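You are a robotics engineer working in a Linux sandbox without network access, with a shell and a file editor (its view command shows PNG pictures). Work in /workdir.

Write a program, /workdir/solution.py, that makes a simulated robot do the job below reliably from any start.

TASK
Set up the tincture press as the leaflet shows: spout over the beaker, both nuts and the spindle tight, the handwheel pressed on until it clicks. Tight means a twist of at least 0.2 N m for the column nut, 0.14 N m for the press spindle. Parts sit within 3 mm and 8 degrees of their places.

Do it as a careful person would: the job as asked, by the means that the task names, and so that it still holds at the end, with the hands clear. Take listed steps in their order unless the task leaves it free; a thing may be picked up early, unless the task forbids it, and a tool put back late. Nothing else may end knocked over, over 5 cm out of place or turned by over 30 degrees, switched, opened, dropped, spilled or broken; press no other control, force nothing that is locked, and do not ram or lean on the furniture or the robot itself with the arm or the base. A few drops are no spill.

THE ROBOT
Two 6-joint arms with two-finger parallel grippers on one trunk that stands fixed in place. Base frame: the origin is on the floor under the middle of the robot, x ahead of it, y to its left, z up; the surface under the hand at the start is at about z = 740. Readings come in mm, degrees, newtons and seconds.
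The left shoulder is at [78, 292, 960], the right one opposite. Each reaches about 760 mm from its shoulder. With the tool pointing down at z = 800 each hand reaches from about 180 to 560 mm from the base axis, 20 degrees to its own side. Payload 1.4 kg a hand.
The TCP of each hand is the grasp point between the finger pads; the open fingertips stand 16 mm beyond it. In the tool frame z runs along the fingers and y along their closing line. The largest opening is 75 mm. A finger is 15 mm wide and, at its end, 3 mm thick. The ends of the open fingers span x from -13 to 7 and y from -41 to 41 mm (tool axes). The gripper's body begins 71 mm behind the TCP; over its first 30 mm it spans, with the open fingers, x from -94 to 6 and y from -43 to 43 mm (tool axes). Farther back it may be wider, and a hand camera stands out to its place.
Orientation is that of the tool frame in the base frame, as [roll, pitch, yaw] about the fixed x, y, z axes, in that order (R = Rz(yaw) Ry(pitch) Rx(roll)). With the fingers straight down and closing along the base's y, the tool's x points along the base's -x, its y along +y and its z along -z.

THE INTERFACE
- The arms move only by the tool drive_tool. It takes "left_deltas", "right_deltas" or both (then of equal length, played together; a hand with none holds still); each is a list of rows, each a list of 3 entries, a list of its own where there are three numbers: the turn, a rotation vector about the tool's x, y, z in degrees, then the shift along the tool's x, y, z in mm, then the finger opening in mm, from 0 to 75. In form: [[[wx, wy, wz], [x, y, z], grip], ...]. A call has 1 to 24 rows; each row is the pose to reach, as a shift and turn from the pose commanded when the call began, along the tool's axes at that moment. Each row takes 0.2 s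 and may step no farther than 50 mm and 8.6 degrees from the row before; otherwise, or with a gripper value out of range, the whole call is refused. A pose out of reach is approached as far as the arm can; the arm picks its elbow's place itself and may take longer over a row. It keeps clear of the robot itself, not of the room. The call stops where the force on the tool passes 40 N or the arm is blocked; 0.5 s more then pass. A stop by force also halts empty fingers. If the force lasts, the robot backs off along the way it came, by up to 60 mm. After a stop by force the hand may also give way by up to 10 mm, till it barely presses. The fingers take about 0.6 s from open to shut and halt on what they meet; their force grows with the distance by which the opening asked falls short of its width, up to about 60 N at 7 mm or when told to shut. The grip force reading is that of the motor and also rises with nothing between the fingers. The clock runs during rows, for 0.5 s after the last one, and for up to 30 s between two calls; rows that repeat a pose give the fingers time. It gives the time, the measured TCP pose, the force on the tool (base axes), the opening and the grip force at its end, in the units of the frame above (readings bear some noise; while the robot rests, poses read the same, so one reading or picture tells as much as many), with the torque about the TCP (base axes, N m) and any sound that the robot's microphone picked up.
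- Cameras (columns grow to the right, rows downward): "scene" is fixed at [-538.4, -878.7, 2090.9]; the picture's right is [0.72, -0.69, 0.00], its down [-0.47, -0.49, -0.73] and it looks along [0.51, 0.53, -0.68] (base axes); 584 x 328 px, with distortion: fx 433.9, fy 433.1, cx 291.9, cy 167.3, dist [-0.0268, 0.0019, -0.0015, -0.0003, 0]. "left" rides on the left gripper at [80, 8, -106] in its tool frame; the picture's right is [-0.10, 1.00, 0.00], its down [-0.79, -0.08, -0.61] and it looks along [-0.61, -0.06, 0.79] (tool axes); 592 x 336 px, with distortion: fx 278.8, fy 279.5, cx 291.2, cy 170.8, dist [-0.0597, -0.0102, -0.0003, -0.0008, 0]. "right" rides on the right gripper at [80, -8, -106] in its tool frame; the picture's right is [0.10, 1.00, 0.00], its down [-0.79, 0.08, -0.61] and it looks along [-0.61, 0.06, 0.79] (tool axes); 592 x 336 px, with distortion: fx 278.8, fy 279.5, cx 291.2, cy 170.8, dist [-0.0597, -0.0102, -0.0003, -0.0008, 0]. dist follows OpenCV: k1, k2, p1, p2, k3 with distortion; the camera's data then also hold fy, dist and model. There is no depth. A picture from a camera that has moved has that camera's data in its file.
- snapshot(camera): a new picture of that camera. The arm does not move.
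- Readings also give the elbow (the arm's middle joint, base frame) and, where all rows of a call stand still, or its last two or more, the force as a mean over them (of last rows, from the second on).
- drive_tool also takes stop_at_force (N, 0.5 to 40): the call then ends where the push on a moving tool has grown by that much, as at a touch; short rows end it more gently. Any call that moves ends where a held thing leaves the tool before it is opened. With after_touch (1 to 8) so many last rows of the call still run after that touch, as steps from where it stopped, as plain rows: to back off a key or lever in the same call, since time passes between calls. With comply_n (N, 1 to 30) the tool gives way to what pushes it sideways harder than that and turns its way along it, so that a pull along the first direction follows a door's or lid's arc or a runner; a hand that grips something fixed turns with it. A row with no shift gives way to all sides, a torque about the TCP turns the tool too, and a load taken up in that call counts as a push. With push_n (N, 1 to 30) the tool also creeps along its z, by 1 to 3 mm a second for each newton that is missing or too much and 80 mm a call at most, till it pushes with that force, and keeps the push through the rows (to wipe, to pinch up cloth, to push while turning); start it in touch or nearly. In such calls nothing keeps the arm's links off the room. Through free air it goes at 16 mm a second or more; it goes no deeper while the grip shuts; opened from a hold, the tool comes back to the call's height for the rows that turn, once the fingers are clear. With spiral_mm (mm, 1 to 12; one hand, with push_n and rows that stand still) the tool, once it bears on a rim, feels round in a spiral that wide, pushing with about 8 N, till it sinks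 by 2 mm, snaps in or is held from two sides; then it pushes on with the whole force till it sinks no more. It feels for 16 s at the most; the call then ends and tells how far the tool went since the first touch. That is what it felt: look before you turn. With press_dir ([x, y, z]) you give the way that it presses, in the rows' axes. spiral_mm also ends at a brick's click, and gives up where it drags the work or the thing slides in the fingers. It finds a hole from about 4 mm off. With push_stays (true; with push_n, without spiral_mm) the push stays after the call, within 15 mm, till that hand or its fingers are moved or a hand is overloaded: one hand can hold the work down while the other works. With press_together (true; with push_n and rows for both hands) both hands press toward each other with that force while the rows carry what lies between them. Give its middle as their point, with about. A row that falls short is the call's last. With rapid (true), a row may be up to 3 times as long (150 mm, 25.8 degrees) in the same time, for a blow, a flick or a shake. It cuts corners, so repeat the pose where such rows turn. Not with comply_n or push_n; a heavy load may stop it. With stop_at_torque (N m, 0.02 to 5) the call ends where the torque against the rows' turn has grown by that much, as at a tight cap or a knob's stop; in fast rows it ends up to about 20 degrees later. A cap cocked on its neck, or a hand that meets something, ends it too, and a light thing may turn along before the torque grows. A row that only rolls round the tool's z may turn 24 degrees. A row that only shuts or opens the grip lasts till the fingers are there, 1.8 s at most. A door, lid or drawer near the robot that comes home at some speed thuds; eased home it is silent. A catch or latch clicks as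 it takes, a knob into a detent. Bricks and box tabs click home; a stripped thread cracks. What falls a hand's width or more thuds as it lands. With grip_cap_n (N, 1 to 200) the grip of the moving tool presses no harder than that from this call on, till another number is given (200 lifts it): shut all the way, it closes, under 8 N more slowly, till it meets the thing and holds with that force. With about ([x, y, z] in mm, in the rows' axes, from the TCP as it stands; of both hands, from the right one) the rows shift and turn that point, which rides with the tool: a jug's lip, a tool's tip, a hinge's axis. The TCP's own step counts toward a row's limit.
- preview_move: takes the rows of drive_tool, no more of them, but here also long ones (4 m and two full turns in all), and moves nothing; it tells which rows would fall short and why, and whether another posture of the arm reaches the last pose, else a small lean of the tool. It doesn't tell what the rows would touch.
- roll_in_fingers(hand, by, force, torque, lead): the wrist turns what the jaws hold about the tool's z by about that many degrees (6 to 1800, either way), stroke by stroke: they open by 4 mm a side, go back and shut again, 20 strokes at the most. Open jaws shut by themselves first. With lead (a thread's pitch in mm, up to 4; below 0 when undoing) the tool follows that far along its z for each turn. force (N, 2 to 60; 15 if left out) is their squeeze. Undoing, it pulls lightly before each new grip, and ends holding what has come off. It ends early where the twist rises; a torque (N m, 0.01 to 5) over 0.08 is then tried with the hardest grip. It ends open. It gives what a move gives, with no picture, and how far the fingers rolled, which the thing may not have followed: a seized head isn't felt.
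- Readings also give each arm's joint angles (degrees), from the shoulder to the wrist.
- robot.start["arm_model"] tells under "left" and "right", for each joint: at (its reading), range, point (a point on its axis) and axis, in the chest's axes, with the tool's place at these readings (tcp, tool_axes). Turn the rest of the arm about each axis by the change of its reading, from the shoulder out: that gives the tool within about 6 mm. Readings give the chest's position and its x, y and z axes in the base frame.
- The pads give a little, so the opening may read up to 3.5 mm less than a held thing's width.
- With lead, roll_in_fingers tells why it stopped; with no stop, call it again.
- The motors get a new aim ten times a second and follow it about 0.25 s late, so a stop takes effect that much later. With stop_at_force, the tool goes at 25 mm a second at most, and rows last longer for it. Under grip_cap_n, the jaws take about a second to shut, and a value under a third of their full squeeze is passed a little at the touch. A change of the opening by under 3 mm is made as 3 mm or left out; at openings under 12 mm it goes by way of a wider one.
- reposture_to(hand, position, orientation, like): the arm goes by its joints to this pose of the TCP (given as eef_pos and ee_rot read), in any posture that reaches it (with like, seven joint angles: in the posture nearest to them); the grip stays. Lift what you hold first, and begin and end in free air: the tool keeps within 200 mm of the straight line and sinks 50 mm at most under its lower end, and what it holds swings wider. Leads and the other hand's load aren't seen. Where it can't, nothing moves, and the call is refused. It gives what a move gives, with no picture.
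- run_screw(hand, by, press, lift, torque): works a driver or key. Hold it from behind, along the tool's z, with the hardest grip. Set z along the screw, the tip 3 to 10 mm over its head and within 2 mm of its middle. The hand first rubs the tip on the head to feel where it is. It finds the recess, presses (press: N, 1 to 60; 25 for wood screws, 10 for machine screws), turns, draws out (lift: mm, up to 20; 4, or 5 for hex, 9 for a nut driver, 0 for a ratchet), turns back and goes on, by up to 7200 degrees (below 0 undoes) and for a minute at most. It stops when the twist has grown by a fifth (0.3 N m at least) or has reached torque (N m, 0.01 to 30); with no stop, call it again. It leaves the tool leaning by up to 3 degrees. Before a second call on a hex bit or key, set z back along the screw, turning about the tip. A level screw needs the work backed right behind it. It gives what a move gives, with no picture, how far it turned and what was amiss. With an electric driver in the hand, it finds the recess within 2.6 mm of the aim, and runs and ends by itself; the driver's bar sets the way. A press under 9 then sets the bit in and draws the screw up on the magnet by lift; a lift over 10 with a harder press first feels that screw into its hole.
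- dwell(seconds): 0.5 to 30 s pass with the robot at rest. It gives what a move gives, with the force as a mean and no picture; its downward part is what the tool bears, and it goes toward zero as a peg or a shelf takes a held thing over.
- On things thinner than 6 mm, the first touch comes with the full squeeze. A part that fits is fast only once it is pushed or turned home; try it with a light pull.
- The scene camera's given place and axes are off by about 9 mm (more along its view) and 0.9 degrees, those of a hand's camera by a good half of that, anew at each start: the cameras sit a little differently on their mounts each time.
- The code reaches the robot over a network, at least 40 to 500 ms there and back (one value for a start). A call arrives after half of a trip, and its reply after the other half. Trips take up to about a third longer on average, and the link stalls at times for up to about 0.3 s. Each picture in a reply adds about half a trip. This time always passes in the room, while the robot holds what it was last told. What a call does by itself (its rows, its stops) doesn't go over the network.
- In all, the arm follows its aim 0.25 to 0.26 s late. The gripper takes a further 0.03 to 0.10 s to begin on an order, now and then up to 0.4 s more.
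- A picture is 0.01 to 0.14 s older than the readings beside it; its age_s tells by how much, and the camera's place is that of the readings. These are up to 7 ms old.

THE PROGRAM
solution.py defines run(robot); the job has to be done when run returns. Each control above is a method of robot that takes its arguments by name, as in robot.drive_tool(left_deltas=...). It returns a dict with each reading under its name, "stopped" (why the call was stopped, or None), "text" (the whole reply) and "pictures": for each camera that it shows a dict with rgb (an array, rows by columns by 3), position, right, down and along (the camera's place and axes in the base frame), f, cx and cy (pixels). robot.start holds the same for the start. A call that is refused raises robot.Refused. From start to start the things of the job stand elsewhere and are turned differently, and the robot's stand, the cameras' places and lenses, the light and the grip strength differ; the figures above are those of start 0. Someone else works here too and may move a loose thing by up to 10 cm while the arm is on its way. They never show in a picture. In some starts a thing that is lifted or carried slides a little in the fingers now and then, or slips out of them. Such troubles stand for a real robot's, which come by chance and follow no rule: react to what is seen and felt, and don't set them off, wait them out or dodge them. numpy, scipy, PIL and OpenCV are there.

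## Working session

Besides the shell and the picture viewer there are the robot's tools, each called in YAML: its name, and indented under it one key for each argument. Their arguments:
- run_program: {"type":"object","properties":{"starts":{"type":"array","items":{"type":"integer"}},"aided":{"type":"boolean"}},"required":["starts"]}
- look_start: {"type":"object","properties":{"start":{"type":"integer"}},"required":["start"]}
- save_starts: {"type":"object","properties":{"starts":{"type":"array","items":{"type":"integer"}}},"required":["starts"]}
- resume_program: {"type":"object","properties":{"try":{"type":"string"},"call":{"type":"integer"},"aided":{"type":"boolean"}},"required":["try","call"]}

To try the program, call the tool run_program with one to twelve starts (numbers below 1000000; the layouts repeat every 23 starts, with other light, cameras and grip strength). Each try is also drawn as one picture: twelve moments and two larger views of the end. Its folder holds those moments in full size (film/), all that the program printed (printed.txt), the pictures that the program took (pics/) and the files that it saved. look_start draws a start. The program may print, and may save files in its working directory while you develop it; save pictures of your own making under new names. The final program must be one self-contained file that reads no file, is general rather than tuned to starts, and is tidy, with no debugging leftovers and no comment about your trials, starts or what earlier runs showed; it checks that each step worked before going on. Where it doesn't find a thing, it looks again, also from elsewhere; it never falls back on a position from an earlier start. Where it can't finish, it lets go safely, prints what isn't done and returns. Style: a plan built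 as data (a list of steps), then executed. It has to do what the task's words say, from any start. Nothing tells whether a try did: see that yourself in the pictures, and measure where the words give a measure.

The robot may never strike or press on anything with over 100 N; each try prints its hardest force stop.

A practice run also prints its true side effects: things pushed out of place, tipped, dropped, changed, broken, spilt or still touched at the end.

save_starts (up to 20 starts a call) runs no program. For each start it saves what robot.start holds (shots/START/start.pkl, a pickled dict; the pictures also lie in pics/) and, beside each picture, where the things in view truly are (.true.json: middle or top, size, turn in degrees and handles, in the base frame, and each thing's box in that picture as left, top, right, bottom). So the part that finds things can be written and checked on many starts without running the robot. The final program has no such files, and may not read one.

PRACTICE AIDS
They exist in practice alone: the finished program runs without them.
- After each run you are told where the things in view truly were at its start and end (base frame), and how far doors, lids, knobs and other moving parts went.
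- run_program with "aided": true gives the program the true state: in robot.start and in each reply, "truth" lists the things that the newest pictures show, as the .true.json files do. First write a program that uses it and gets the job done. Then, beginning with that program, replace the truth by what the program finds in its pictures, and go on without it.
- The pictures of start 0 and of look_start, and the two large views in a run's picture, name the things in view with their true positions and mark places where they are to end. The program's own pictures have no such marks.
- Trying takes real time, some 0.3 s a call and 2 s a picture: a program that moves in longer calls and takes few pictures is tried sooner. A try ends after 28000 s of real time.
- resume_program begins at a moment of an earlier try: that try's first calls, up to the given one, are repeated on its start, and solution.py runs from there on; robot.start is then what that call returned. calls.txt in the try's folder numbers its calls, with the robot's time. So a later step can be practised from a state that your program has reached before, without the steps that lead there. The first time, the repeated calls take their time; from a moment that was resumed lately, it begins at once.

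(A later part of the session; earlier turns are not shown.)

View /workdir/tmp/a.png

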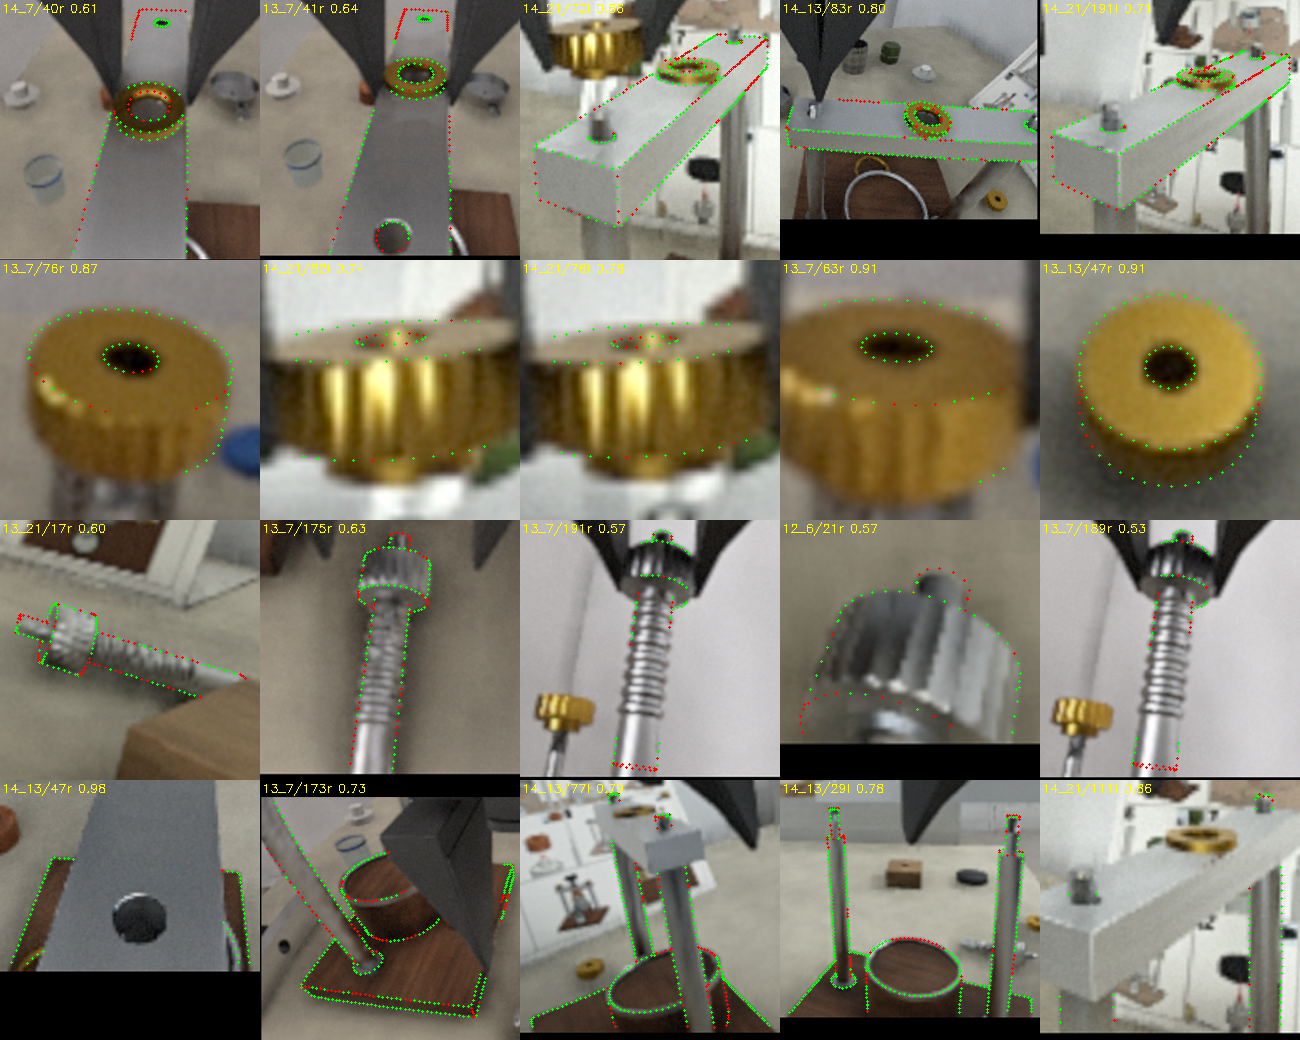

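```bash
cd /workdir && ls -la . src dev && cat mk.sh && cat src/a_geometry.py src/b_shapes.py
```

```text
.:
total 120
drwxr-xr-x 12 agent agent  4096 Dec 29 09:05 .
drwxr-xr-x 22 root  root   4096 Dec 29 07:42 ..
drwx------  3 agent agent  4096 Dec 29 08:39 .config
drwxr-xr-x  2 agent agent  4096 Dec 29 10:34 __pycache__
drwxr-xr-x  2 agent agent  4096 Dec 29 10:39 dev
-rw-r--r--  1 agent agent   120 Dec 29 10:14 mk.sh
drwxr-xr-x  4 agent agent  4096 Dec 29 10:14 old
drwxr-xr-x  2 agent agent  4096 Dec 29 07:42 pics
drwxr-xr-x 39 agent agent  4096 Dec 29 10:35 runs
drwxr-xr-x 28 agent agent  4096 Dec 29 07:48 shots
-rw-r--r--  1 agent agent 66934 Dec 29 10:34 solution.py
drwxr-xr-x  2 agent agent  4096 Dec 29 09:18 src
drwxr-xr-x  3 agent agent  4096 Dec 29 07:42 start0
drwxr-xr-x  2 agent agent  4096 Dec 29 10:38 tmp

dev:
total 132
drwxr-xr-x  2 agent agent 4096 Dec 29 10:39 .
drwxr-xr-x 12 agent agent 4096 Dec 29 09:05 ..
-rw-r--r--  1 agent agent 4608 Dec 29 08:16 ba.py
-rw-r--r--  1 agent agent  430 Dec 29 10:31 dr.py
-rw-r--r--  1 agent agent  569 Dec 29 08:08 e1.py
-rw-r--r--  1 agent agent 1909 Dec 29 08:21 e2.py
-rw-r--r--  1 agent agent 2802 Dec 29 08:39 e3.py
-rw-r--r--  1 agent agent 7135 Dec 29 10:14 exp.py
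-rw-r--r--  1 agent agent 3603 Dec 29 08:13 finger.py
-rw-r--r--  1 agent agent 3695 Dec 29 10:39 fit.py
-rw-r--r--  1 agent agent  900 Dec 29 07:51 kin0.py
-rw-r--r--  1 agent agent 1355 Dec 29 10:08 lay.py
-rw-r--r--  1 agent agent 1299 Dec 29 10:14 ld.py
-rw-r--r--  1 agent agent 3688 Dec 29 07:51 lib0.py
-rw-r--r--  1 agent agent  264 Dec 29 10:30 nt.sh
-rw-r--r--  1 agent agent 1459 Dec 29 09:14 off.py
-rw-r--r--  1 agent agent 1118 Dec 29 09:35 sh.py
-rw-r--r--  1 agent agent 1736 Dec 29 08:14 shapes0.py
-rw-r--r--  1 agent agent  788 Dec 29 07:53 sheet.py
-rw-r--r--  1 agent agent 1056 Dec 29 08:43 truth.py
-rw-r--r--  1 agent agent 7563 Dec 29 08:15 vis0.py
-rw-r--r--  1 agent agent 3182 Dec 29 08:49 x1.py
-rw-r--r--  1 agent agent 1777 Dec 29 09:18 x2.py
-rw-r--r--  1 agent agent  500 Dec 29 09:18 x3.py
-rw-r--r--  1 agent agent 3575 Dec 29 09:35 x4.py
-rw-r--r--  1 agent agent 8201 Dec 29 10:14 x5.py
-rw-r--r--  1 agent agent  594 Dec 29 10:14 x5a.py
-rw-r--r--  1 agent agent 2153 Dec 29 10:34 x6.py

src:
total 76
drwxr-xr-x  2 agent agent  4096 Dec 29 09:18 .
drwxr-xr-x 12 agent agent  4096 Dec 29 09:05 ..
-rw-r--r--  1 agent agent  5312 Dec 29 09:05 a_geometry.py
-rw-r--r--  1 agent agent  9257 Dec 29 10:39 b_shapes.py
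-rw-r--r--  1 agent agent 10687 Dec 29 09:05 c_vision.py
-rw-r--r--  1 agent agent  7607 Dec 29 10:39 d_belief.py
-rw-r--r--  1 agent agent  7887 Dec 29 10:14 e_arms.py
-rw-r--r--  1 agent agent 10799 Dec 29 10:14 f_planning.py
-rw-r--r--  1 agent agent  6438 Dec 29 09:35 g_worker.py
cat src/[a-y]_*.py dev/exp.py $(for f in "$@"; do echo dev/$f.py; done) > solution.py; python -m py_compile solution.py
import functools
import itertools
import math
from dataclasses import dataclass, field

import cv2
import numpy as np
from scipy.linalg import block_diag
from scipy.optimize import linear_sum_assignment
from scipy.spatial.transform import Rotation

# ---------------------------------------------------------------- geometry (mm, degrees)

TABLE = 740.0
UP = np.array([0.0, 0.0, 1.0])
DOWN = np.diag([-1.0, 1.0, -1.0])


def spin(axis, angle):
    """The turn round a coordinate axis. Like most helpers here, it also takes arrays."""
    a, i, j = np.radians(angle), (axis + 1) % 3, (axis + 2) % 3
    R = np.zeros(a.shape + (3, 3))
    R[..., axis, axis] = 1
    R[..., i, i] = R[..., j, j] = np.cos(a)
    R[..., j, i], R[..., i, j] = np.sin(a), -np.sin(a)
    return R


rot_x, rot_y, rot_z = (functools.partial(spin, axis) for axis in range(3))


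def rot(vector):
    return cv2.Rodrigues(np.radians(np.asarray(vector, float)))[0]


def rotvec(R):
    return Rotation.from_matrix(R).as_rotvec(degrees=True)


def pose(R=np.eye(3), p=np.zeros(3)):
    T = np.zeros(np.broadcast_shapes(R.shape[:-2], np.shape(p)[:-1]) + (4, 4))
    T[..., :3, :3], T[..., :3, 3], T[..., 3, 3] = R, p, 1
    return T


def inverse(T):
    return np.linalg.inv(T)


def apply(T, points):
    if np.ndim(points) == 1:
        return T[..., :3, :3] @ points + T[..., :3, 3]
    return points @ np.swapaxes(T[..., :3, :3], -1, -2) + T[..., None, :3, 3]


def shifted(T, by):
    return pose(T[..., :3, :3], T[..., :3, 3] + by)


def raised(T, by):
    return shifted(T, np.multiply.outer(by, UP))


def turned(T, angle, about):
    """T after a turn round the vertical through a point."""
    R = rot_z(angle)
    return pose(R, about - R @ about) @ T


def between(A, B, t):
    return pose(A[:3, :3] @ rot(rotvec(A[:3, :3].T @ B[:3, :3]) * t), A[:3, 3] * (1 - t) + B[:3, 3] * t)


def on_table(x, y, yaw=0.0):
    return pose(rot_z(yaw), [x, y, TABLE])


def hand_pose(p, yaw, pitch):
    """The fingers close level and point `pitch` off straight down, towards `yaw`."""
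    return pose(rot_z(yaw) @ rot_y(np.negative(pitch)) @ DOWN, p)


def wrap(angle, period=360.0):
    return (angle + period / 2) % period - period / 2


def bearing(v):
    return np.degrees(np.arctan2(v[..., 1], v[..., 0]))


def heading(angle):
    return rot_z(angle)[..., 0]


def yaw_of(T):
    return bearing(T[..., :3, 0])


def tilt_of(T):
    return np.degrees(np.arccos(np.clip(T[..., 2, 2], -1, 1)))


def norm(v):
    return np.sqrt(np.square(v).sum(-1))


def unit(v):
    return v / (norm(v)[..., None] + 1e-9)


def grid(*axes):
    return np.stack(np.meshgrid(*axes, indexing="ij"), -1).reshape(-1, len(axes))


def span(half, step):
    n = int(half / step + 1e-6)
    return np.arange(-n, n + 1) * step


# ---------------------------------------------------------------- arm kinematics

SIGN = {"left": 1, "right": -1}
LOW = np.array([-148.0, -88, 2, -88, 2, -118])
HIGH = np.array([173.0, 118, 175, 88, 178, 118])
UPPER_ARM, FOREARM, WRIST = 264.0, np.array([245.0, 0, 60]), 74.0
HAND = np.array([44.0, 0, 166.3])


def shoulder(side):
    return np.array([60.0, 300.0 * SIGN[side], 960.0])


def chain(side, q):
    """A point on each joint's axis, the axes, and the tool's pose."""
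    s = SIGN[side]
    A1 = rot_z(-s * q[..., 0])
    A2 = A1 @ rot_y(q[..., 1])
    A3 = A2 @ rot_y(q[..., 2] - 90)
    A4 = A3 @ rot_y(q[..., 3] - 90)
    A5 = A4 @ rot_x(s * (q[..., 4] - 90))
    R = A5 @ rot_z(s * q[..., 5]) @ DOWN
    p2 = shoulder(side) + 20 * A1[..., 0]
    p3 = p2 + UPPER_ARM * A2[..., 2]
    p4 = p3 + A3 @ FOREARM
    p5 = p4 - WRIST * A4[..., 2]
    axes = [-s * A1[..., 2], A1[..., 1], A1[..., 1], A1[..., 1], s * A4[..., 0], s * A5[..., 2]]
    return np.stack([p2 - 20 * A1[..., 0], p2, p3, p4, p5, p5], -2), np.stack(axes, -2), pose(R, p5 + R @ HAND)


def forward(side, q):
    return chain(side, q)[2]


def solve(side, T):
    """The joint angles for a tool pose. Where it is too far away, the elbow comes out stretched."""
    s = SIGN[side]
    w = T[..., :3, 3] - T[..., :3, :3] @ HAND - shoulder(side)
    azimuth = bearing(w)
    M = rot_z(-azimuth) @ T[..., :3, :3] @ DOWN
    lean = np.arctan2(M[..., 0, 2], M[..., 2, 2])
    swing = np.arcsin(np.clip(-M[..., 1, 2], -1, 1))
    roll = np.arctan2(M[..., 1, 0], M[..., 1, 1])
    r, z = norm(w[..., :2]) - 20 + WRIST * np.sin(lean), w[..., 2] + WRIST * np.cos(lean)
    fore = norm(FOREARM)
    bend = np.arccos(np.clip((r * r + z * z - UPPER_ARM ** 2 - fore ** 2) / (2 * UPPER_ARM * fore), -1, 1))
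    q2 = np.degrees(np.arctan2(r, z) - np.arctan2(fore * np.sin(bend), UPPER_ARM + fore * np.cos(bend)))
    q3 = np.degrees(bend + math.atan2(FOREARM[2], FOREARM[0]))
    return np.stack([-s * azimuth, q2, q3, np.degrees(lean) + 180 - q2 - q3,
                     90 + s * np.degrees(swing), s * np.degrees(roll)], -1)


def slack(q):
    """How many degrees the joints are from their limits and the elbow from being stretched."""
    return np.minimum(np.minimum(q - LOW, HIGH - q).min(-1), 0.6 * (q[..., 2] - 24))


def twists(side, q, about):
    """Per degree of each joint: the shift of a point riding on the tool, and the tool's turn."""
    points, axes, _ = chain(side, q)
    return np.vstack([np.radians(np.cross(axes, about - points)).T, axes.T])




# ---------------------------------------------------------------- shapes of the parts

def circle(r, z, at, step):
    n = max(10, int(2 * math.pi * r / step))
    a = (np.arange(n) + 0.5) * 2 * math.pi / n
    return (np.c_[at[0] + r * np.cos(a), at[1] + r * np.sin(a), np.full(n, z)],
            np.c_[-np.sin(a), np.cos(a), np.zeros(n)])


def segment(a, b, step):
    a, b = np.asarray(a, float), np.asarray(b, float)
    n = max(2, int(norm(b - a) / step))
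    return a + (b - a) * ((np.arange(n) + 0.5) / n)[:, None], np.tile((b - a) / norm(b - a), (n, 1))


@dataclass
class Drum:
    """A cylinder along the part's z. `shows` names its plain edges: top, bottom, sides."""
    r: float
    z0: float
    z1: float
    shows: str = "tbs"
    at: tuple = (0.0, 0.0)
    hollow: bool = False
    wire = False

    def edges(self, eye, step):
        found = [circle(self.r, z, self.at, step) for z, key in ((self.z1, "t"), (self.z0, "b")) if key in self.shows]
        if "s" in self.shows:
            away = eye[:2] - self.at
            half = math.degrees(math.acos(min(1.0, self.r / max(norm(away), 1e-6))))
            for angle in (bearing(away) - half, bearing(away) + half):
                foot = np.r_[self.at, 0.0] + self.r * heading(angle)
                found.append(segment(foot + self.z0 * UP, foot + self.z1 * UP, step))
        return found

    def hides(self, points, rays, near):
        o = points[:, :2] - self.at
        a, b = (rays[:, :2] ** 2).sum(1), (o * rays[:, :2]).sum(1)
        disc = b * b - a * ((o * o).sum(1) - (self.r - 0.3) ** 2)
        root = np.sqrt(np.maximum(disc, 0))
        enter, leave = (-b - root) / a, (-b + root) / a
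        za, zb = (self.z0 + 0.3 - points[:, 2]) / rays[:, 2], (self.z1 - 0.3 - points[:, 2]) / rays[:, 2]
        low, high = np.maximum(np.minimum(za, zb), near), np.minimum(np.maximum(za, zb), 1)
        if self.hollow:
            return (disc > 0) & (((enter > low) & (enter < high)) | ((leave > low) & (leave < high)))
        return (disc > 0) & (np.maximum(enter, low) < np.minimum(leave, high))

    def distance(self, points):
        radial = norm(points[:, :2] - self.at) - self.r
        if self.hollow:
            radial = np.abs(radial + 0.7) - 0.7
        axial = np.maximum(self.z0 - points[:, 2], points[:, 2] - self.z1)
        return np.hypot(np.maximum(radial, 0), np.maximum(axial, 0)) + np.minimum(np.maximum(radial, axial), 0)

    def skin(self):
        return [circle(self.r, z, self.at, 8)[0] for z in np.linspace(self.z0, self.z1, 2 + int((self.z1 - self.z0) / 20))]

    def corners(self):
        return grid([self.at[0] - self.r, self.at[0] + self.r], [self.at[1] - self.r, self.at[1] + self.r],
                    [self.z0, self.z1])


@dataclass
class Box:
    low: tuple
    high: tuple
    shows: bool = True
    wire = False

    def edges(self, eye, step):
        pairs = itertools.combinations(self.corners(), 2) if self.shows else ()
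        return [segment(a, b, step) for a, b in pairs if np.count_nonzero(a != b) == 1]

    def hides(self, points, rays, near):
        a, b = (np.add(self.low, 0.3) - points) / rays, (np.subtract(self.high, 0.3) - points) / rays
        return np.maximum(np.minimum(a, b).max(1), near) < np.minimum(np.maximum(a, b).min(1), 1)

    def distance(self, points):
        out = np.maximum(self.low - points, points - self.high)
        return norm(np.maximum(out, 0)) + np.minimum(out.max(1), 0)

    def skin(self):
        return [self.corners()] + [points for points, _ in Box(self.low, self.high).edges(None, 10)]

    def corners(self):
        return grid(*zip(self.low, self.high))


@dataclass
class Ring:
    """A circle drawn on a part: the edge of a hole, or the middle of a thin wire."""
    r: float
    z: float
    at: tuple = (0.0, 0.0)
    wire: bool = False

    def edges(self, eye, step):
        return [circle(self.r, self.z, self.at, min(step, self.r / 3))]


class Shape:
    def __init__(self, *pieces, step=3.0):
        self.pieces, self.step = pieces, step
        self.solids = [p for p in pieces if not isinstance(p, Ring)]
        corners = np.vstack([p.corners() for p in self.solids])
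        self.low, self.high = corners.min(0), corners.max(0)
        self.middle = (self.low + self.high) / 2
        self.radius = norm(self.high - self.low) / 2
        self.height = self.high[2]
        self.skin = np.vstack([points for solid in self.solids for points in solid.skin()])

    def outline(self, eye):
        """Points on the edges as seen from `eye`, their directions, and which are wires."""
        found = [(p, d, np.full(len(p), piece.wire)) for piece in self.pieces for p, d in piece.edges(eye, self.step)]
        return tuple(np.concatenate(column) for column in zip(*found))

    def hides(self, eye, points):
        rays = eye - points
        rays[np.abs(rays) < 1e-6] = 1e-6
        near = 1 / norm(rays)
        return np.any([solid.hides(points, rays, near) for solid in self.solids], axis=0)

    def distance(self, points):
        return np.min([solid.distance(points) for solid in self.solids], axis=0)


PEDESTAL = (0.0, 22.0)
BEAKER_RING = (0.0, -45.5)
COLUMNS = ((72.0, 22.0), (-72.0, 22.0))
BOARD_TOP, PEDESTAL_TOP, COLUMN_TOP, STUD_TOP = 18.0, 64.0, 178.5, 205.0

SHAPES = {
    "base": Shape(Box((-100, -78, 0), (100, 78, BOARD_TOP)), Drum(42, BOARD_TOP, PEDESTAL_TOP, "bs", PEDESTAL),
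                  Ring(40.5, 65.6, PEDESTAL, True), Ring(23.1, 19.9, BEAKER_RING, True),
                  *[piece for at in COLUMNS for piece in (
                      Drum(12.4, BOARD_TOP, 23.7, "t", at), Drum(7.7, 26, COLUMN_TOP, "ts", at),
                      Drum(3.9, COLUMN_TOP, STUD_TOP, "ts", at))], step=4.0),
    "beaker": Shape(Drum(20, 0, 40, hollow=True), Ring(20, 36, wire=True)),
    "pan": Shape(Drum(38, 0, 22, "bs", hollow=True), Ring(37.4, 22, wire=True), Box((-6, -61.6, 10), (6, -38, 18))),
    "plate": Shape(Drum(26.3, 0, 10, "tb"), Ring(4, 10)),
    "basket": Shape(Drum(29, 0, 70, "bs", hollow=True), Ring(28.4, 70, wire=True)),
    "herb": Shape(Drum(23.7, 1, 47)),
    "piston": Shape(Drum(26.5, 0, 12), Drum(10.8, 12, 29.5, "ts")),
    "block": Shape(Drum(22, 0, 24), Ring(7.8, 24)),
    "bar": Shape(Box((-88, -15, 0), (88, 15, 17.8)), Drum(13.5, 17.8, 22, "tb"), Ring(8.0, 22),
                 Ring(4.2, 17.8, (72, 0)), Ring(4.2, 17.8, (-72, 0))),
    "nut": Shape(Drum(14, 4, 14), Drum(9, 0, 4, ""), Ring(3.8, 14), step=2.0),
    "spindle": Shape(Drum(6.5, 0, 58, "bs"), Drum(13, 58, 73), Drum(4, 73, 85, "ts"), step=2.0),
    "wheel": Shape(Drum(29, 6, 18), Drum(12, 0, 6, "")),
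    "rest": Shape(Box((-32, -32, 0), (32, 32, 34)), Ring(7, 34)),
}

# Straight edges of the left gripper's fingers with the jaws shut; the right one is its mirror image.
FINGER_EDGES = np.array([
    [-8.36, -0.12, 13.25, -43.27, -1.68, -27.13], [7.11, -2.64, 12.95, 6.61, -7.1, -9.8],
    [7.1, -8.47, -15.53, 6.92, -22.85, -49.58], [3.0, -24.25, -62.44, -10.0, -24.28, -62.4],
    [-7.64, 0.12, 12.42, -36.09, 1.47, -20.13], [7.04, 3.04, 13.08, 6.91, 6.75, -7.13],
    [7.08, 7.59, -12.45, 6.64, 20.31, -41.87], [5.44, 24.47, -50.0, 4.77, 25.06, -63.89]])
FINGER_DARK_SIDE = np.array([1, -1, -1, -1, -1, 1, 1, 1])
FINGER_HULLS = (
    [[7, 0, 16], [-8, 0, 16], [7, 3, 16], [7, 7, -10], [-29, 0, -10], [-29, 4, -10]],
    [[7, 7, -10], [7, 0, -10], [-29, 0, -10], [7, 24, -47], [6, 25, -66], [-60, 0, -47], [-30, 25, -66],
     [-60, 0, -66], [6, 0, -66]])


def gripper_hulls(side, opening):
    """Convex pieces of the gripper, in the tool's frame."""
    half = opening / 2
    hulls = [(np.array(hull, float) + [0, half, 0]) * [1, way, 1] for hull in FINGER_HULLS for way in (1, -1)]
    hulls.append(grid([-10, 7], [half - 33, half + 20], [-76, -65]) * [1, SIGN[side], 1])
    hulls.append(grid([-60, 6], [-43, 43], [-100, -75]))
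    return hulls


@functools.lru_cache(maxsize=None)
def gripper_balls(side, opening):
    """The gripper as balls (x, y, z, radius in the tool's frame), with a margin that grows away from the tips."""
    points = np.vstack([np.linspace(a, b, 2 + int(norm(a - b) / 5)) for hull in gripper_hulls(side, opening)[:4]
                        for a, b in itertools.combinations(hull, 2)])
    cells = np.floor(points / np.where(points[:, 2:] > -12, [6, 3, 6], [13, 9, 13]))
    points = points[np.unique(cells, axis=0, return_index=True)[1]]
    fingers = np.c_[points, np.interp(-points[:, 2], [0, 60], [0, 6])]
    body = np.c_[grid([-70, -44, -18], [-20, 20], [-96]), np.full(6, 32)]
    return np.vstack([fingers, body, [[-44, 0, -135, 50], [-44, 0, -170, 48], [30, 0, -122, 24], [58, 0, -120, 24],
                                      [87, 8 * SIGN[side], -115, 34]]])


def arm_balls(side, q, opening):
    """Middles and radii of balls that cover an arm, for each of the postures."""
    points, _, tool = chain(side, q)
    hand = gripper_balls(side, round(opening))
    links = [np.linspace(points[..., k, :], points[..., k + 1, :], n, axis=-2) for k, n in ((1, 6), (2, 7), (3, 2))]
    radii = np.r_[0, np.full(5, 60), np.full(7, 52), np.full(2, 48), hand[:, 3]]
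    return np.concatenate(links + [apply(tool, hand[:, :3])], -2), radii


PLATFORM = Shape(Box((-80, -450, 850), (162, 450, 895)))
```

```bash
cd /workdir && cat src/c_vision.py src/d_belief.py
```

```text
# ---------------------------------------------------------------- pictures

def picture_pose(picture):
    return pose(np.c_[picture["right"], picture["down"], picture["along"]], picture["position"])


def screw_motion(x):
    return pose(rot(x[3:]), x[:3])


@dataclass(eq=False)
class Stance:
    """An arm at rest: its joints as read, and by how much they truly differ just now."""
    arm: object
    joints: np.ndarray
    opening: float
    play: np.ndarray = field(default_factory=lambda: np.zeros(6))

    def nudge(self, step):
        self.play = self.play + step

    def true_joints(self):
        return self.joints + self.arm.offset + self.play

    def tool(self):
        return forward(self.arm.side, self.true_joints())

    def hulls(self):
        """Convex pieces of the arm's links and of its hand, in the base frame."""
        points, _, tool = chain(self.arm.side, self.true_joints())
        cube = grid(*[(-1.0, 1.0)] * 3)
        links = [np.vstack([a + cube * r, b + cube * r]) for a, b, r in zip(points[1:4], points[2:5], (56, 44, 36))]
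        own = gripper_hulls(self.arm.side, self.opening) + [grid([-94, 6], [-48, 48], [-170, -71]),
                                                            grid([0, 95], [-22, 22], [-130, -92])]
        return links, [apply(tool, hull) for hull in own]


@dataclass(eq=False)
class Mount:
    """A camera's pose on its gripper."""
    local: np.ndarray

    def nudge(self, step):
        self.local = self.local @ screw_motion(step)


@dataclass(eq=False)
class Thing:
    """A part. `local` is its pose on its parent: the table (None), another thing, or an arm."""
    kind: str
    local: np.ndarray
    parent: object = None
    support: float = 0.0

    def nudge(self, step):
        self.local = self.local @ pose(p=self.shape.middle) @ screw_motion(step) @ pose(p=-self.shape.middle)

    @property
    def shape(self):
        return SHAPES[self.kind]

    @property
    def pose(self):
        return self.local if self.parent is None else self.parent.pose @ self.local

    @property
    def position(self):
        return self.pose[:3, 3]

    @property
    def middle(self):
        return apply(self.pose, self.shape.middle)


class View:
    """A picture from a hand's camera."""

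    def __init__(self, picture, stance):
        self.stance, self.arm, self.rgb = stance, stance.arm, picture["rgb"]
        self.image = cv2.GaussianBlur(self.rgb.astype(np.float32), (0, 0), 0.6)
        self.focal = np.array([picture["f"], picture.get("fy", picture["f"])])
        self.centre = np.array([picture["cx"], picture["cy"]])
        self.lens = picture.get("dist", [0.0] * 5)
        self.size = np.array(self.rgb.shape[1::-1])
        self.covered = np.zeros(self.rgb.shape[:2], np.uint8)
        self.edge_maps = {}

    def camera(self):
        return self.stance.tool() @ self.arm.mount.local

    def project(self, points):
        """Pixels of points given in the camera's frame."""
        z = np.maximum(points[..., 2], 1.0)
        x, y = points[..., 0] / z, points[..., 1] / z
        r = np.minimum(x * x + y * y, 2.4)
        k1, k2, p1, p2, k3 = self.lens
        gain = 1 + r * (k1 + r * (k2 + r * k3))
        return np.stack([x * gain + 2 * p1 * x * y + p2 * (r + 2 * x * x),
                         y * gain + p1 * (r + 2 * y * y) + 2 * p2 * x * y], -1) * self.focal + self.centre

    def pixels(self, points):
        return self.project(apply(inverse(self.camera()), points))

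    def cover_robot(self, other):
        """Marks what the gripper and the arms hide."""
        self.covered[:] = 0
        to_camera = inverse(self.camera())
        hulls = [apply(self.stance.tool(), hull) for hull in gripper_hulls(self.arm.side, self.stance.opening)]
        hulls += self.stance.hulls()[0][:1] + sum(other.hulls(), [])
        hulls += [grid([100, 162], [y, y + 50], [850, 895]) for y in range(-450, 450, 50)]
        for hull in hulls:
            points = apply(to_camera, hull)
            if points[:, 2].max() > 10:
                points[:, 2] = np.maximum(points[:, 2], 10)
                corners = np.clip(self.project(points), -5000, 5000).round().astype(np.int32)
                cv2.fillConvexPoly(self.covered, cv2.convexHull(corners), 1)
        self.covered = cv2.dilate(self.covered, np.ones((7, 7), np.uint8))

    def index(self, uv):
        ij = np.clip(uv + 0.5, 0, self.size - 1).astype(int)
        return ij[..., 1], ij[..., 0]

    def shows(self, uv):
        return (uv > 3).all(-1) & (uv < self.size - 4).all(-1) & (self.covered[self.index(uv)] == 0)

    def sample(self, uv, image=None):
        image = self.image if image is None else image
        found = cv2.remap(image, uv.reshape(len(uv), -1, 2).astype(np.float32), None, cv2.INTER_LINEAR,
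                          borderMode=cv2.BORDER_REPLICATE)
        return found.reshape(uv.shape[:-1] + image.shape[2:])

    def linearise(self, to_camera, points, directions):
        """Pixels of edge points, the edges' normals, and how the pixels move with the points."""
        local = apply(to_camera, points)
        uv = self.project(local)
        moves = (self.project(local[:, None] + 0.05 * to_camera[:3, :3].T) - uv[:, None]) / 0.05
        along = unit(np.einsum("nik,ni->nk", moves, directions))
        return uv, along[:, ::-1] * [1, -1], moves

    def find_edges(self, uv, normals, wire, reach):
        """How far along its normal each edge lies from where it is expected, and how clear it is."""
        steps = np.arange(-reach - 2, reach + 2.01, 0.5)
        along = normals[:, ::-1] * [1, -1]
        profile = self.sample(uv[:, None, None] + steps[:, None, None] * normals[:, None, None]
                              + np.array([-1.5, 0, 1.5])[:, None] * along[:, None, None]).mean(2)
        step_edge = norm(profile[:, 5:-3] - profile[:, 3:-5])
        line = 0.6 * norm(profile[:, 4:-4] - (profile[:, 8:] + profile[:, :-8]) / 2)
        strength, steps = np.where(wire[:, None], line, step_edge), steps[4:-4]
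        peak = np.zeros(strength.shape, bool)
        peak[:, 1:-1] = (strength[:, 1:-1] >= strength[:, :-2]) & (strength[:, 1:-1] > strength[:, 2:])
        best = np.clip((np.sqrt(strength) * peak * np.exp(-(steps / reach) ** 2)).argmax(1), 1, len(steps) - 2)
        rows = np.arange(len(best))
        a, b, c = strength[rows, best - 1], strength[rows, best], strength[rows, best + 1]
        shift = steps[best] + 0.25 * (a - c) / np.minimum(a - 2 * b + c, -1e-6) * peak[rows, best]
        return shift, np.clip((b / (3 + 0.05 * profile.mean((1, 2))) - 0.7) / 1.5, 0, 1) * peak[rows, best]

    def edge_score(self, uv, normals, blur):
        """How much the picture looks like an edge with that normal near those pixels, up to 1."""
        if blur not in self.edge_maps:
            smooth = cv2.GaussianBlur(self.image, (0, 0), 0.7)
            level = 8 * (2 + 0.04 * cv2.GaussianBlur(smooth.mean(2), (0, 0), 3))
            gx, gy = cv2.Sobel(smooth, -1, 1, 0), cv2.Sobel(smooth, -1, 0, 1)
            xx, xy, yy = ((a * b).sum(2) / level ** 2 for a, b in ((gx, gx), (gx, gy), (gy, gy)))
            power = [xx * c * c + 2 * xy * c * s + yy * s * s for c, s, _ in heading(np.arange(8) * 22.5).tolist()]
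            maps = np.array([p / (1 + p) for p in power], np.float32)
            maps = (maps - 0.8 * np.roll(maps, 4, 0)) * (self.covered == 0)
            maps = np.array([cv2.GaussianBlur(m, (0, 0), blur) for m in maps])
            maps[:, [0, -1]] = maps[:, :, [0, -1]] = 0
            self.edge_maps[blur] = (maps * 120).astype(np.int8)
        sector = np.round(np.arctan2(normals[..., 1], normals[..., 0]) * 8 / math.pi).astype(int) % 8
        return self.edge_maps[blur][(sector, *self.index(uv))] / np.float32(120)

    def outline(self, thing, others=()):
        """The edges of a thing that this view should show, in the thing's own frame."""
        camera, T = self.camera(), thing.pose
        eye = camera[:3, 3]
        points, directions, wire = thing.shape.outline(apply(inverse(T), eye))
        world = apply(T, points)
        local = apply(inverse(camera), world)
        seen = (local[:, 2] > 30) & self.shows(self.project(local))
        sight = thing.middle - eye
        for other in [thing] + [other for other in others if other is not thing]:
            to_other = other.middle - eye
            aside = norm(to_other - sight * np.clip(to_other @ sight / (sight @ sight), 0, 1))
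            if seen.any() and aside < thing.shape.radius + other.shape.radius:
                to_local = inverse(other.pose)
                seen[seen] = ~other.shape.hides(apply(to_local, eye), apply(to_local, world[seen]))
        return points[seen], directions[seen], wire[seen]


def find_mount(views, nominal):
    """Where the camera truly sits on the gripper, from the outline of the fingers."""
    side = views[0].arm.side
    mirror = [1, SIGN[side], 1]

    def finger_points(view):
        lines = [(line.reshape(2, 3) + [0, np.sign(line[4]) * view.stance.opening / 2, 0]) * mirror
                 for line in FINGER_EDGES]
        return (np.concatenate(c) for c in zip(*[segment(a, b, norm(b - a) / 14.5) for a, b in lines]))

    def mount(x):
        return pose(rot(x[3:]) @ nominal[:3, :3], nominal[:3, 3] + x[:3])

    shifts = grid(span(14, 1), span(10, 1), span(14, 1))
    score = np.zeros(len(shifts))
    for view in views[:3]:
        points, directions = (column[::2] for column in finger_points(view))
        normals = view.linearise(inverse(nominal), points, directions)[1]
        uv = view.project(apply(inverse(nominal), points - shifts[:, None]))
        grey = np.log(view.image.mean(2) + 15)
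        contrast = view.sample(uv + 2 * normals, grey) - view.sample(uv - 2 * normals, grey)
        score += np.clip(contrast * SIGN[side] * np.repeat(FINGER_DARK_SIDE, 7), -0.6, 0.6).mean(1)
    x = np.r_[shifts[score.argmax()], 0, 0, 0]
    prior = np.array([5, 4, 5, 0.3, 0.3, 0.3]) ** -2.0
    for reach in (4, 3, 2, 2, 2):
        H, b = np.diag(prior), -prior * x
        for view in views:
            points, directions = finger_points(view)
            uv, normals, moves = view.linearise(inverse(mount(x)), points, directions)
            shift, clear = view.find_edges(uv, normals, np.zeros(len(uv), bool), reach)
            slope = np.einsum("nik,nk->ni", moves, normals)
            J = -np.c_[slope, np.radians(np.cross(points - mount(x)[:3, 3], slope))]
            weight = clear * view.shows(uv) / (1 + (shift / (0.2 * reach)) ** 2) * 8 / len(views)
            H, b = H + J.T @ (J * weight[:, None]), b + J.T @ (weight * shift)
        x = x + np.linalg.solve(H, b)
    return mount(x)


# ---------------------------------------------------------------- what is known, and how well

PLAY = np.array([0.22, 0.2, 0.25, 0.3, 0.35, 0.25])
ON_TABLE = np.array([1, 1, 0.03, 0.03, 0.03, 1])


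def offset_prior(side):
    """The joints' true angles differ from the readings in ways that turn the hand more than they shift it."""
    q = np.array([0.0, 16, 82, 82, 90, 0])
    J = twists(side, q, forward(side, q)[:3, 3]) / np.array([3, 3, 3, 2, 1.7, 3])[:, None]
    return inverse(J.T @ J)


def frame_twists(T, origin, about):
    """Per mm and degree along a frame's own axes: the shift of a point riding on it, and its turn."""
    R = T[:3, :3]
    return np.block([[R, np.radians(np.cross(R.T, about - origin)).T], [0 * R, R]])


class Belief:
    """A Kalman filter over the arms' errors and the things' poses, with six unknowns for each."""

    def __init__(self):
        self.keys, self.P, self.things = [], np.zeros((0, 0)), []

    def block(self, key):
        first = 6 * self.keys.index(key)
        return slice(first, first + 6)

    def reset(self, key, spread):
        """Starts afresh on a key, with a covariance or six standard deviations."""
        self.forget(key)
        self.keys.append(key)
        self.P = block_diag(self.P, spread if np.ndim(spread) == 2 else np.diag(np.square(spread)))

    def forget(self, key):
        if key in self.keys:
            self.P = np.delete(np.delete(self.P, self.block(key), 0), self.block(key), 1)
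            self.keys.remove(key)

    def loosen(self, key, spread, kept=1.0):
        block = self.block(key)
        self.P[block] *= kept
        self.P[:, block] *= kept
        self.P[block, block] += np.diag(np.square(spread))

    def follow(self, old, new):
        """The play in an arm's joints changes as it moves."""
        moved = norm(new.joints - old.joints)
        kept = math.exp(-moved / 60) * (1 - 0.3 * min(moved, 1))
        new.play = old.play * kept
        self.keys[self.keys.index(old)] = new
        self.loosen(new, PLAY * math.sqrt(1 - kept ** 2), kept)

    def put(self, thing, parent, local, spread):
        thing.parent, thing.local = parent, local
        self.reset(thing, spread)
        if thing not in self.things:
            self.things.append(thing)

    def nudge(self, step):
        for key, part in zip(self.keys, step.reshape(-1, 6)):
            key.nudge(part)

    def influence(self, owner, about):
        """How each unknown shifts and turns a thing, a view or a stance at a point."""
        M = np.zeros((6, len(self.P)))
        if isinstance(owner, Thing):
            M[:, self.block(owner)] = frame_twists(owner.pose, owner.middle, about)
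            M += self.influence(getattr(owner.parent, "stance", owner.parent), about)
        elif isinstance(owner, View):
            M[:, self.block(owner.arm.mount)] = frame_twists(owner.camera(), owner.camera()[:3, 3], about)
            M += self.influence(owner.stance, about)
        elif owner is not None:
            M[:, self.block(owner)] = M[:, self.block(owner.arm)] = twists(owner.arm.side, owner.true_joints(), about)
        return M

    def relation(self, view, thing):
        return self.influence(thing, thing.middle) - self.influence(view, thing.middle)

    def seek(self, view, thing, budget):
        """The likeliest change of the unknowns that brings the thing's outline near edges, and its score."""
        points, directions, _ = view.outline(thing, self.things)
        if len(points) < 14:
            return 0.0, np.zeros(len(self.P))
        T, every, M = thing.pose, 1 + len(points) // 130, self.relation(view, thing)
        world = apply(T, points[::every])
        uv, normals, moves = view.linearise(inverse(view.camera()), world, directions[::every] @ T[:3, :3].T)
        moves = np.concatenate([moves, np.radians(np.cross((world - thing.middle)[..., None], moves, axis=1))], 1)
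        root = np.linalg.cholesky(M @ self.P @ M.T + np.diag([0.3, 0.3, 0.3, 0.01, 0.01, 0.01]))
        _, sizes, axes = np.linalg.svd(np.einsum("nik,nk->ni", moves, normals) @ root, full_matrices=False)
        reach, step = 3.5 * sizes / math.sqrt(len(uv)), 1.0
        while np.prod(1 + 2 * np.floor(reach / step)) > budget:
            step *= 1.1
        trials = grid(*[span(3.5, 3.5 * step / r) for r in reach + 1e-9])
        trials = trials[norm(trials) < 4.5]
        motions = (trials @ axes @ root.T).astype(np.float32)
        shifts = np.tensordot(motions, moves.astype(np.float32), (1, 1))
        score = view.edge_score(uv.astype(np.float32) + shifts, normals, 1.0 if step < 1.7 else 2.0).mean(1)
        score *= 1 - 0.012 * np.square(trials).sum(1)
        return score.max(), self.P @ M.T @ np.linalg.solve(root @ root.T, motions[score.argmax()])

    def match(self, view, thing, needed=0.4, guesses=None):
        """Lays the thing's outline on a picture's edges. Keeps the result where enough of it is met; tells how much."""
        before, tried = thing.local, []
        for thing.local in [before] if guesses is None else guesses:
            tried.append((*self.seek(view, thing, 12000 if guesses is None else 3000), thing.local))
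        score, x, thing.local = max(tried, key=lambda entry: entry[0])
        if score <= 0:
            thing.local = before
            return 0.0
        self.nudge(x)
        for k, reach in enumerate((3, 3, 2, 2)):
            if k in (0, 2):
                outline = view.outline(thing, self.things)
            if len(outline[0]) < 8:
                support = 0.0
                break
            H, b, met = self.evidence(view, thing, *outline, reach)
            M = self.relation(view, thing)
            gain = self.P @ M.T @ inverse(np.eye(6) + H @ M @ self.P @ M.T)
            step = gain @ (b + H @ M @ x) - x
            self.nudge(step)
            x += step
            support = met / max(len(outline[0]), 24)
        if support < needed:
            self.nudge(-x)
            thing.local = before
        else:
            P = self.P - gain @ H @ M @ self.P
            self.P = (P + P.T) / 2
        return support

    def let_slip(self, thing, amount=1.0):
        """A held thing may have slid and swung between the pads."""
        B = inverse(frame_twists(thing.local, apply(thing.local, thing.shape.middle), np.zeros(3)))
        block = self.block(thing)
        self.P[block, block] += amount ** 2 * B @ np.diag(np.square([0.6, 0.1, 0.6, 0.3, 1.5, 0.3])) @ B.T

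    @staticmethod
    def evidence(view, thing, points, directions, wire, reach):
        """What a picture's edges say about a shift and turn of the thing, allowing for flaws of its model."""
        T, about, camera = thing.pose, thing.middle, view.camera()
        world = apply(T, points)
        uv, normals, moves = view.linearise(inverse(camera), world, directions @ T[:3, :3].T)
        shift, clear = view.find_edges(uv, normals, wire, reach)
        slope = np.einsum("nik,nk->ni", moves, normals)
        J = np.c_[slope, np.radians(np.cross(world - about, slope))]
        weight = clear / (1 + (shift / (0.3 * reach)) ** 2) * 3 / math.sqrt(1 + len(points) / 60)
        H, b = J.T @ (J * weight[:, None]), J.T @ (weight * shift)
        sight = about - camera[:3, 3]
        blur = 0.1 + 0.0004 * norm(sight)
        flaws = block_diag(blur ** 2 * (np.eye(3) + np.outer(sight, sight) / thing.shape.radius ** 2 / 2),
                           (40 * blur / thing.shape.radius) ** 2 * np.eye(3))
        damping = inverse(np.eye(6) + H @ flaws)
        return damping @ H, damping @ b, np.count_nonzero((clear > 0.2) & (np.abs(shift) < 1.2))
```

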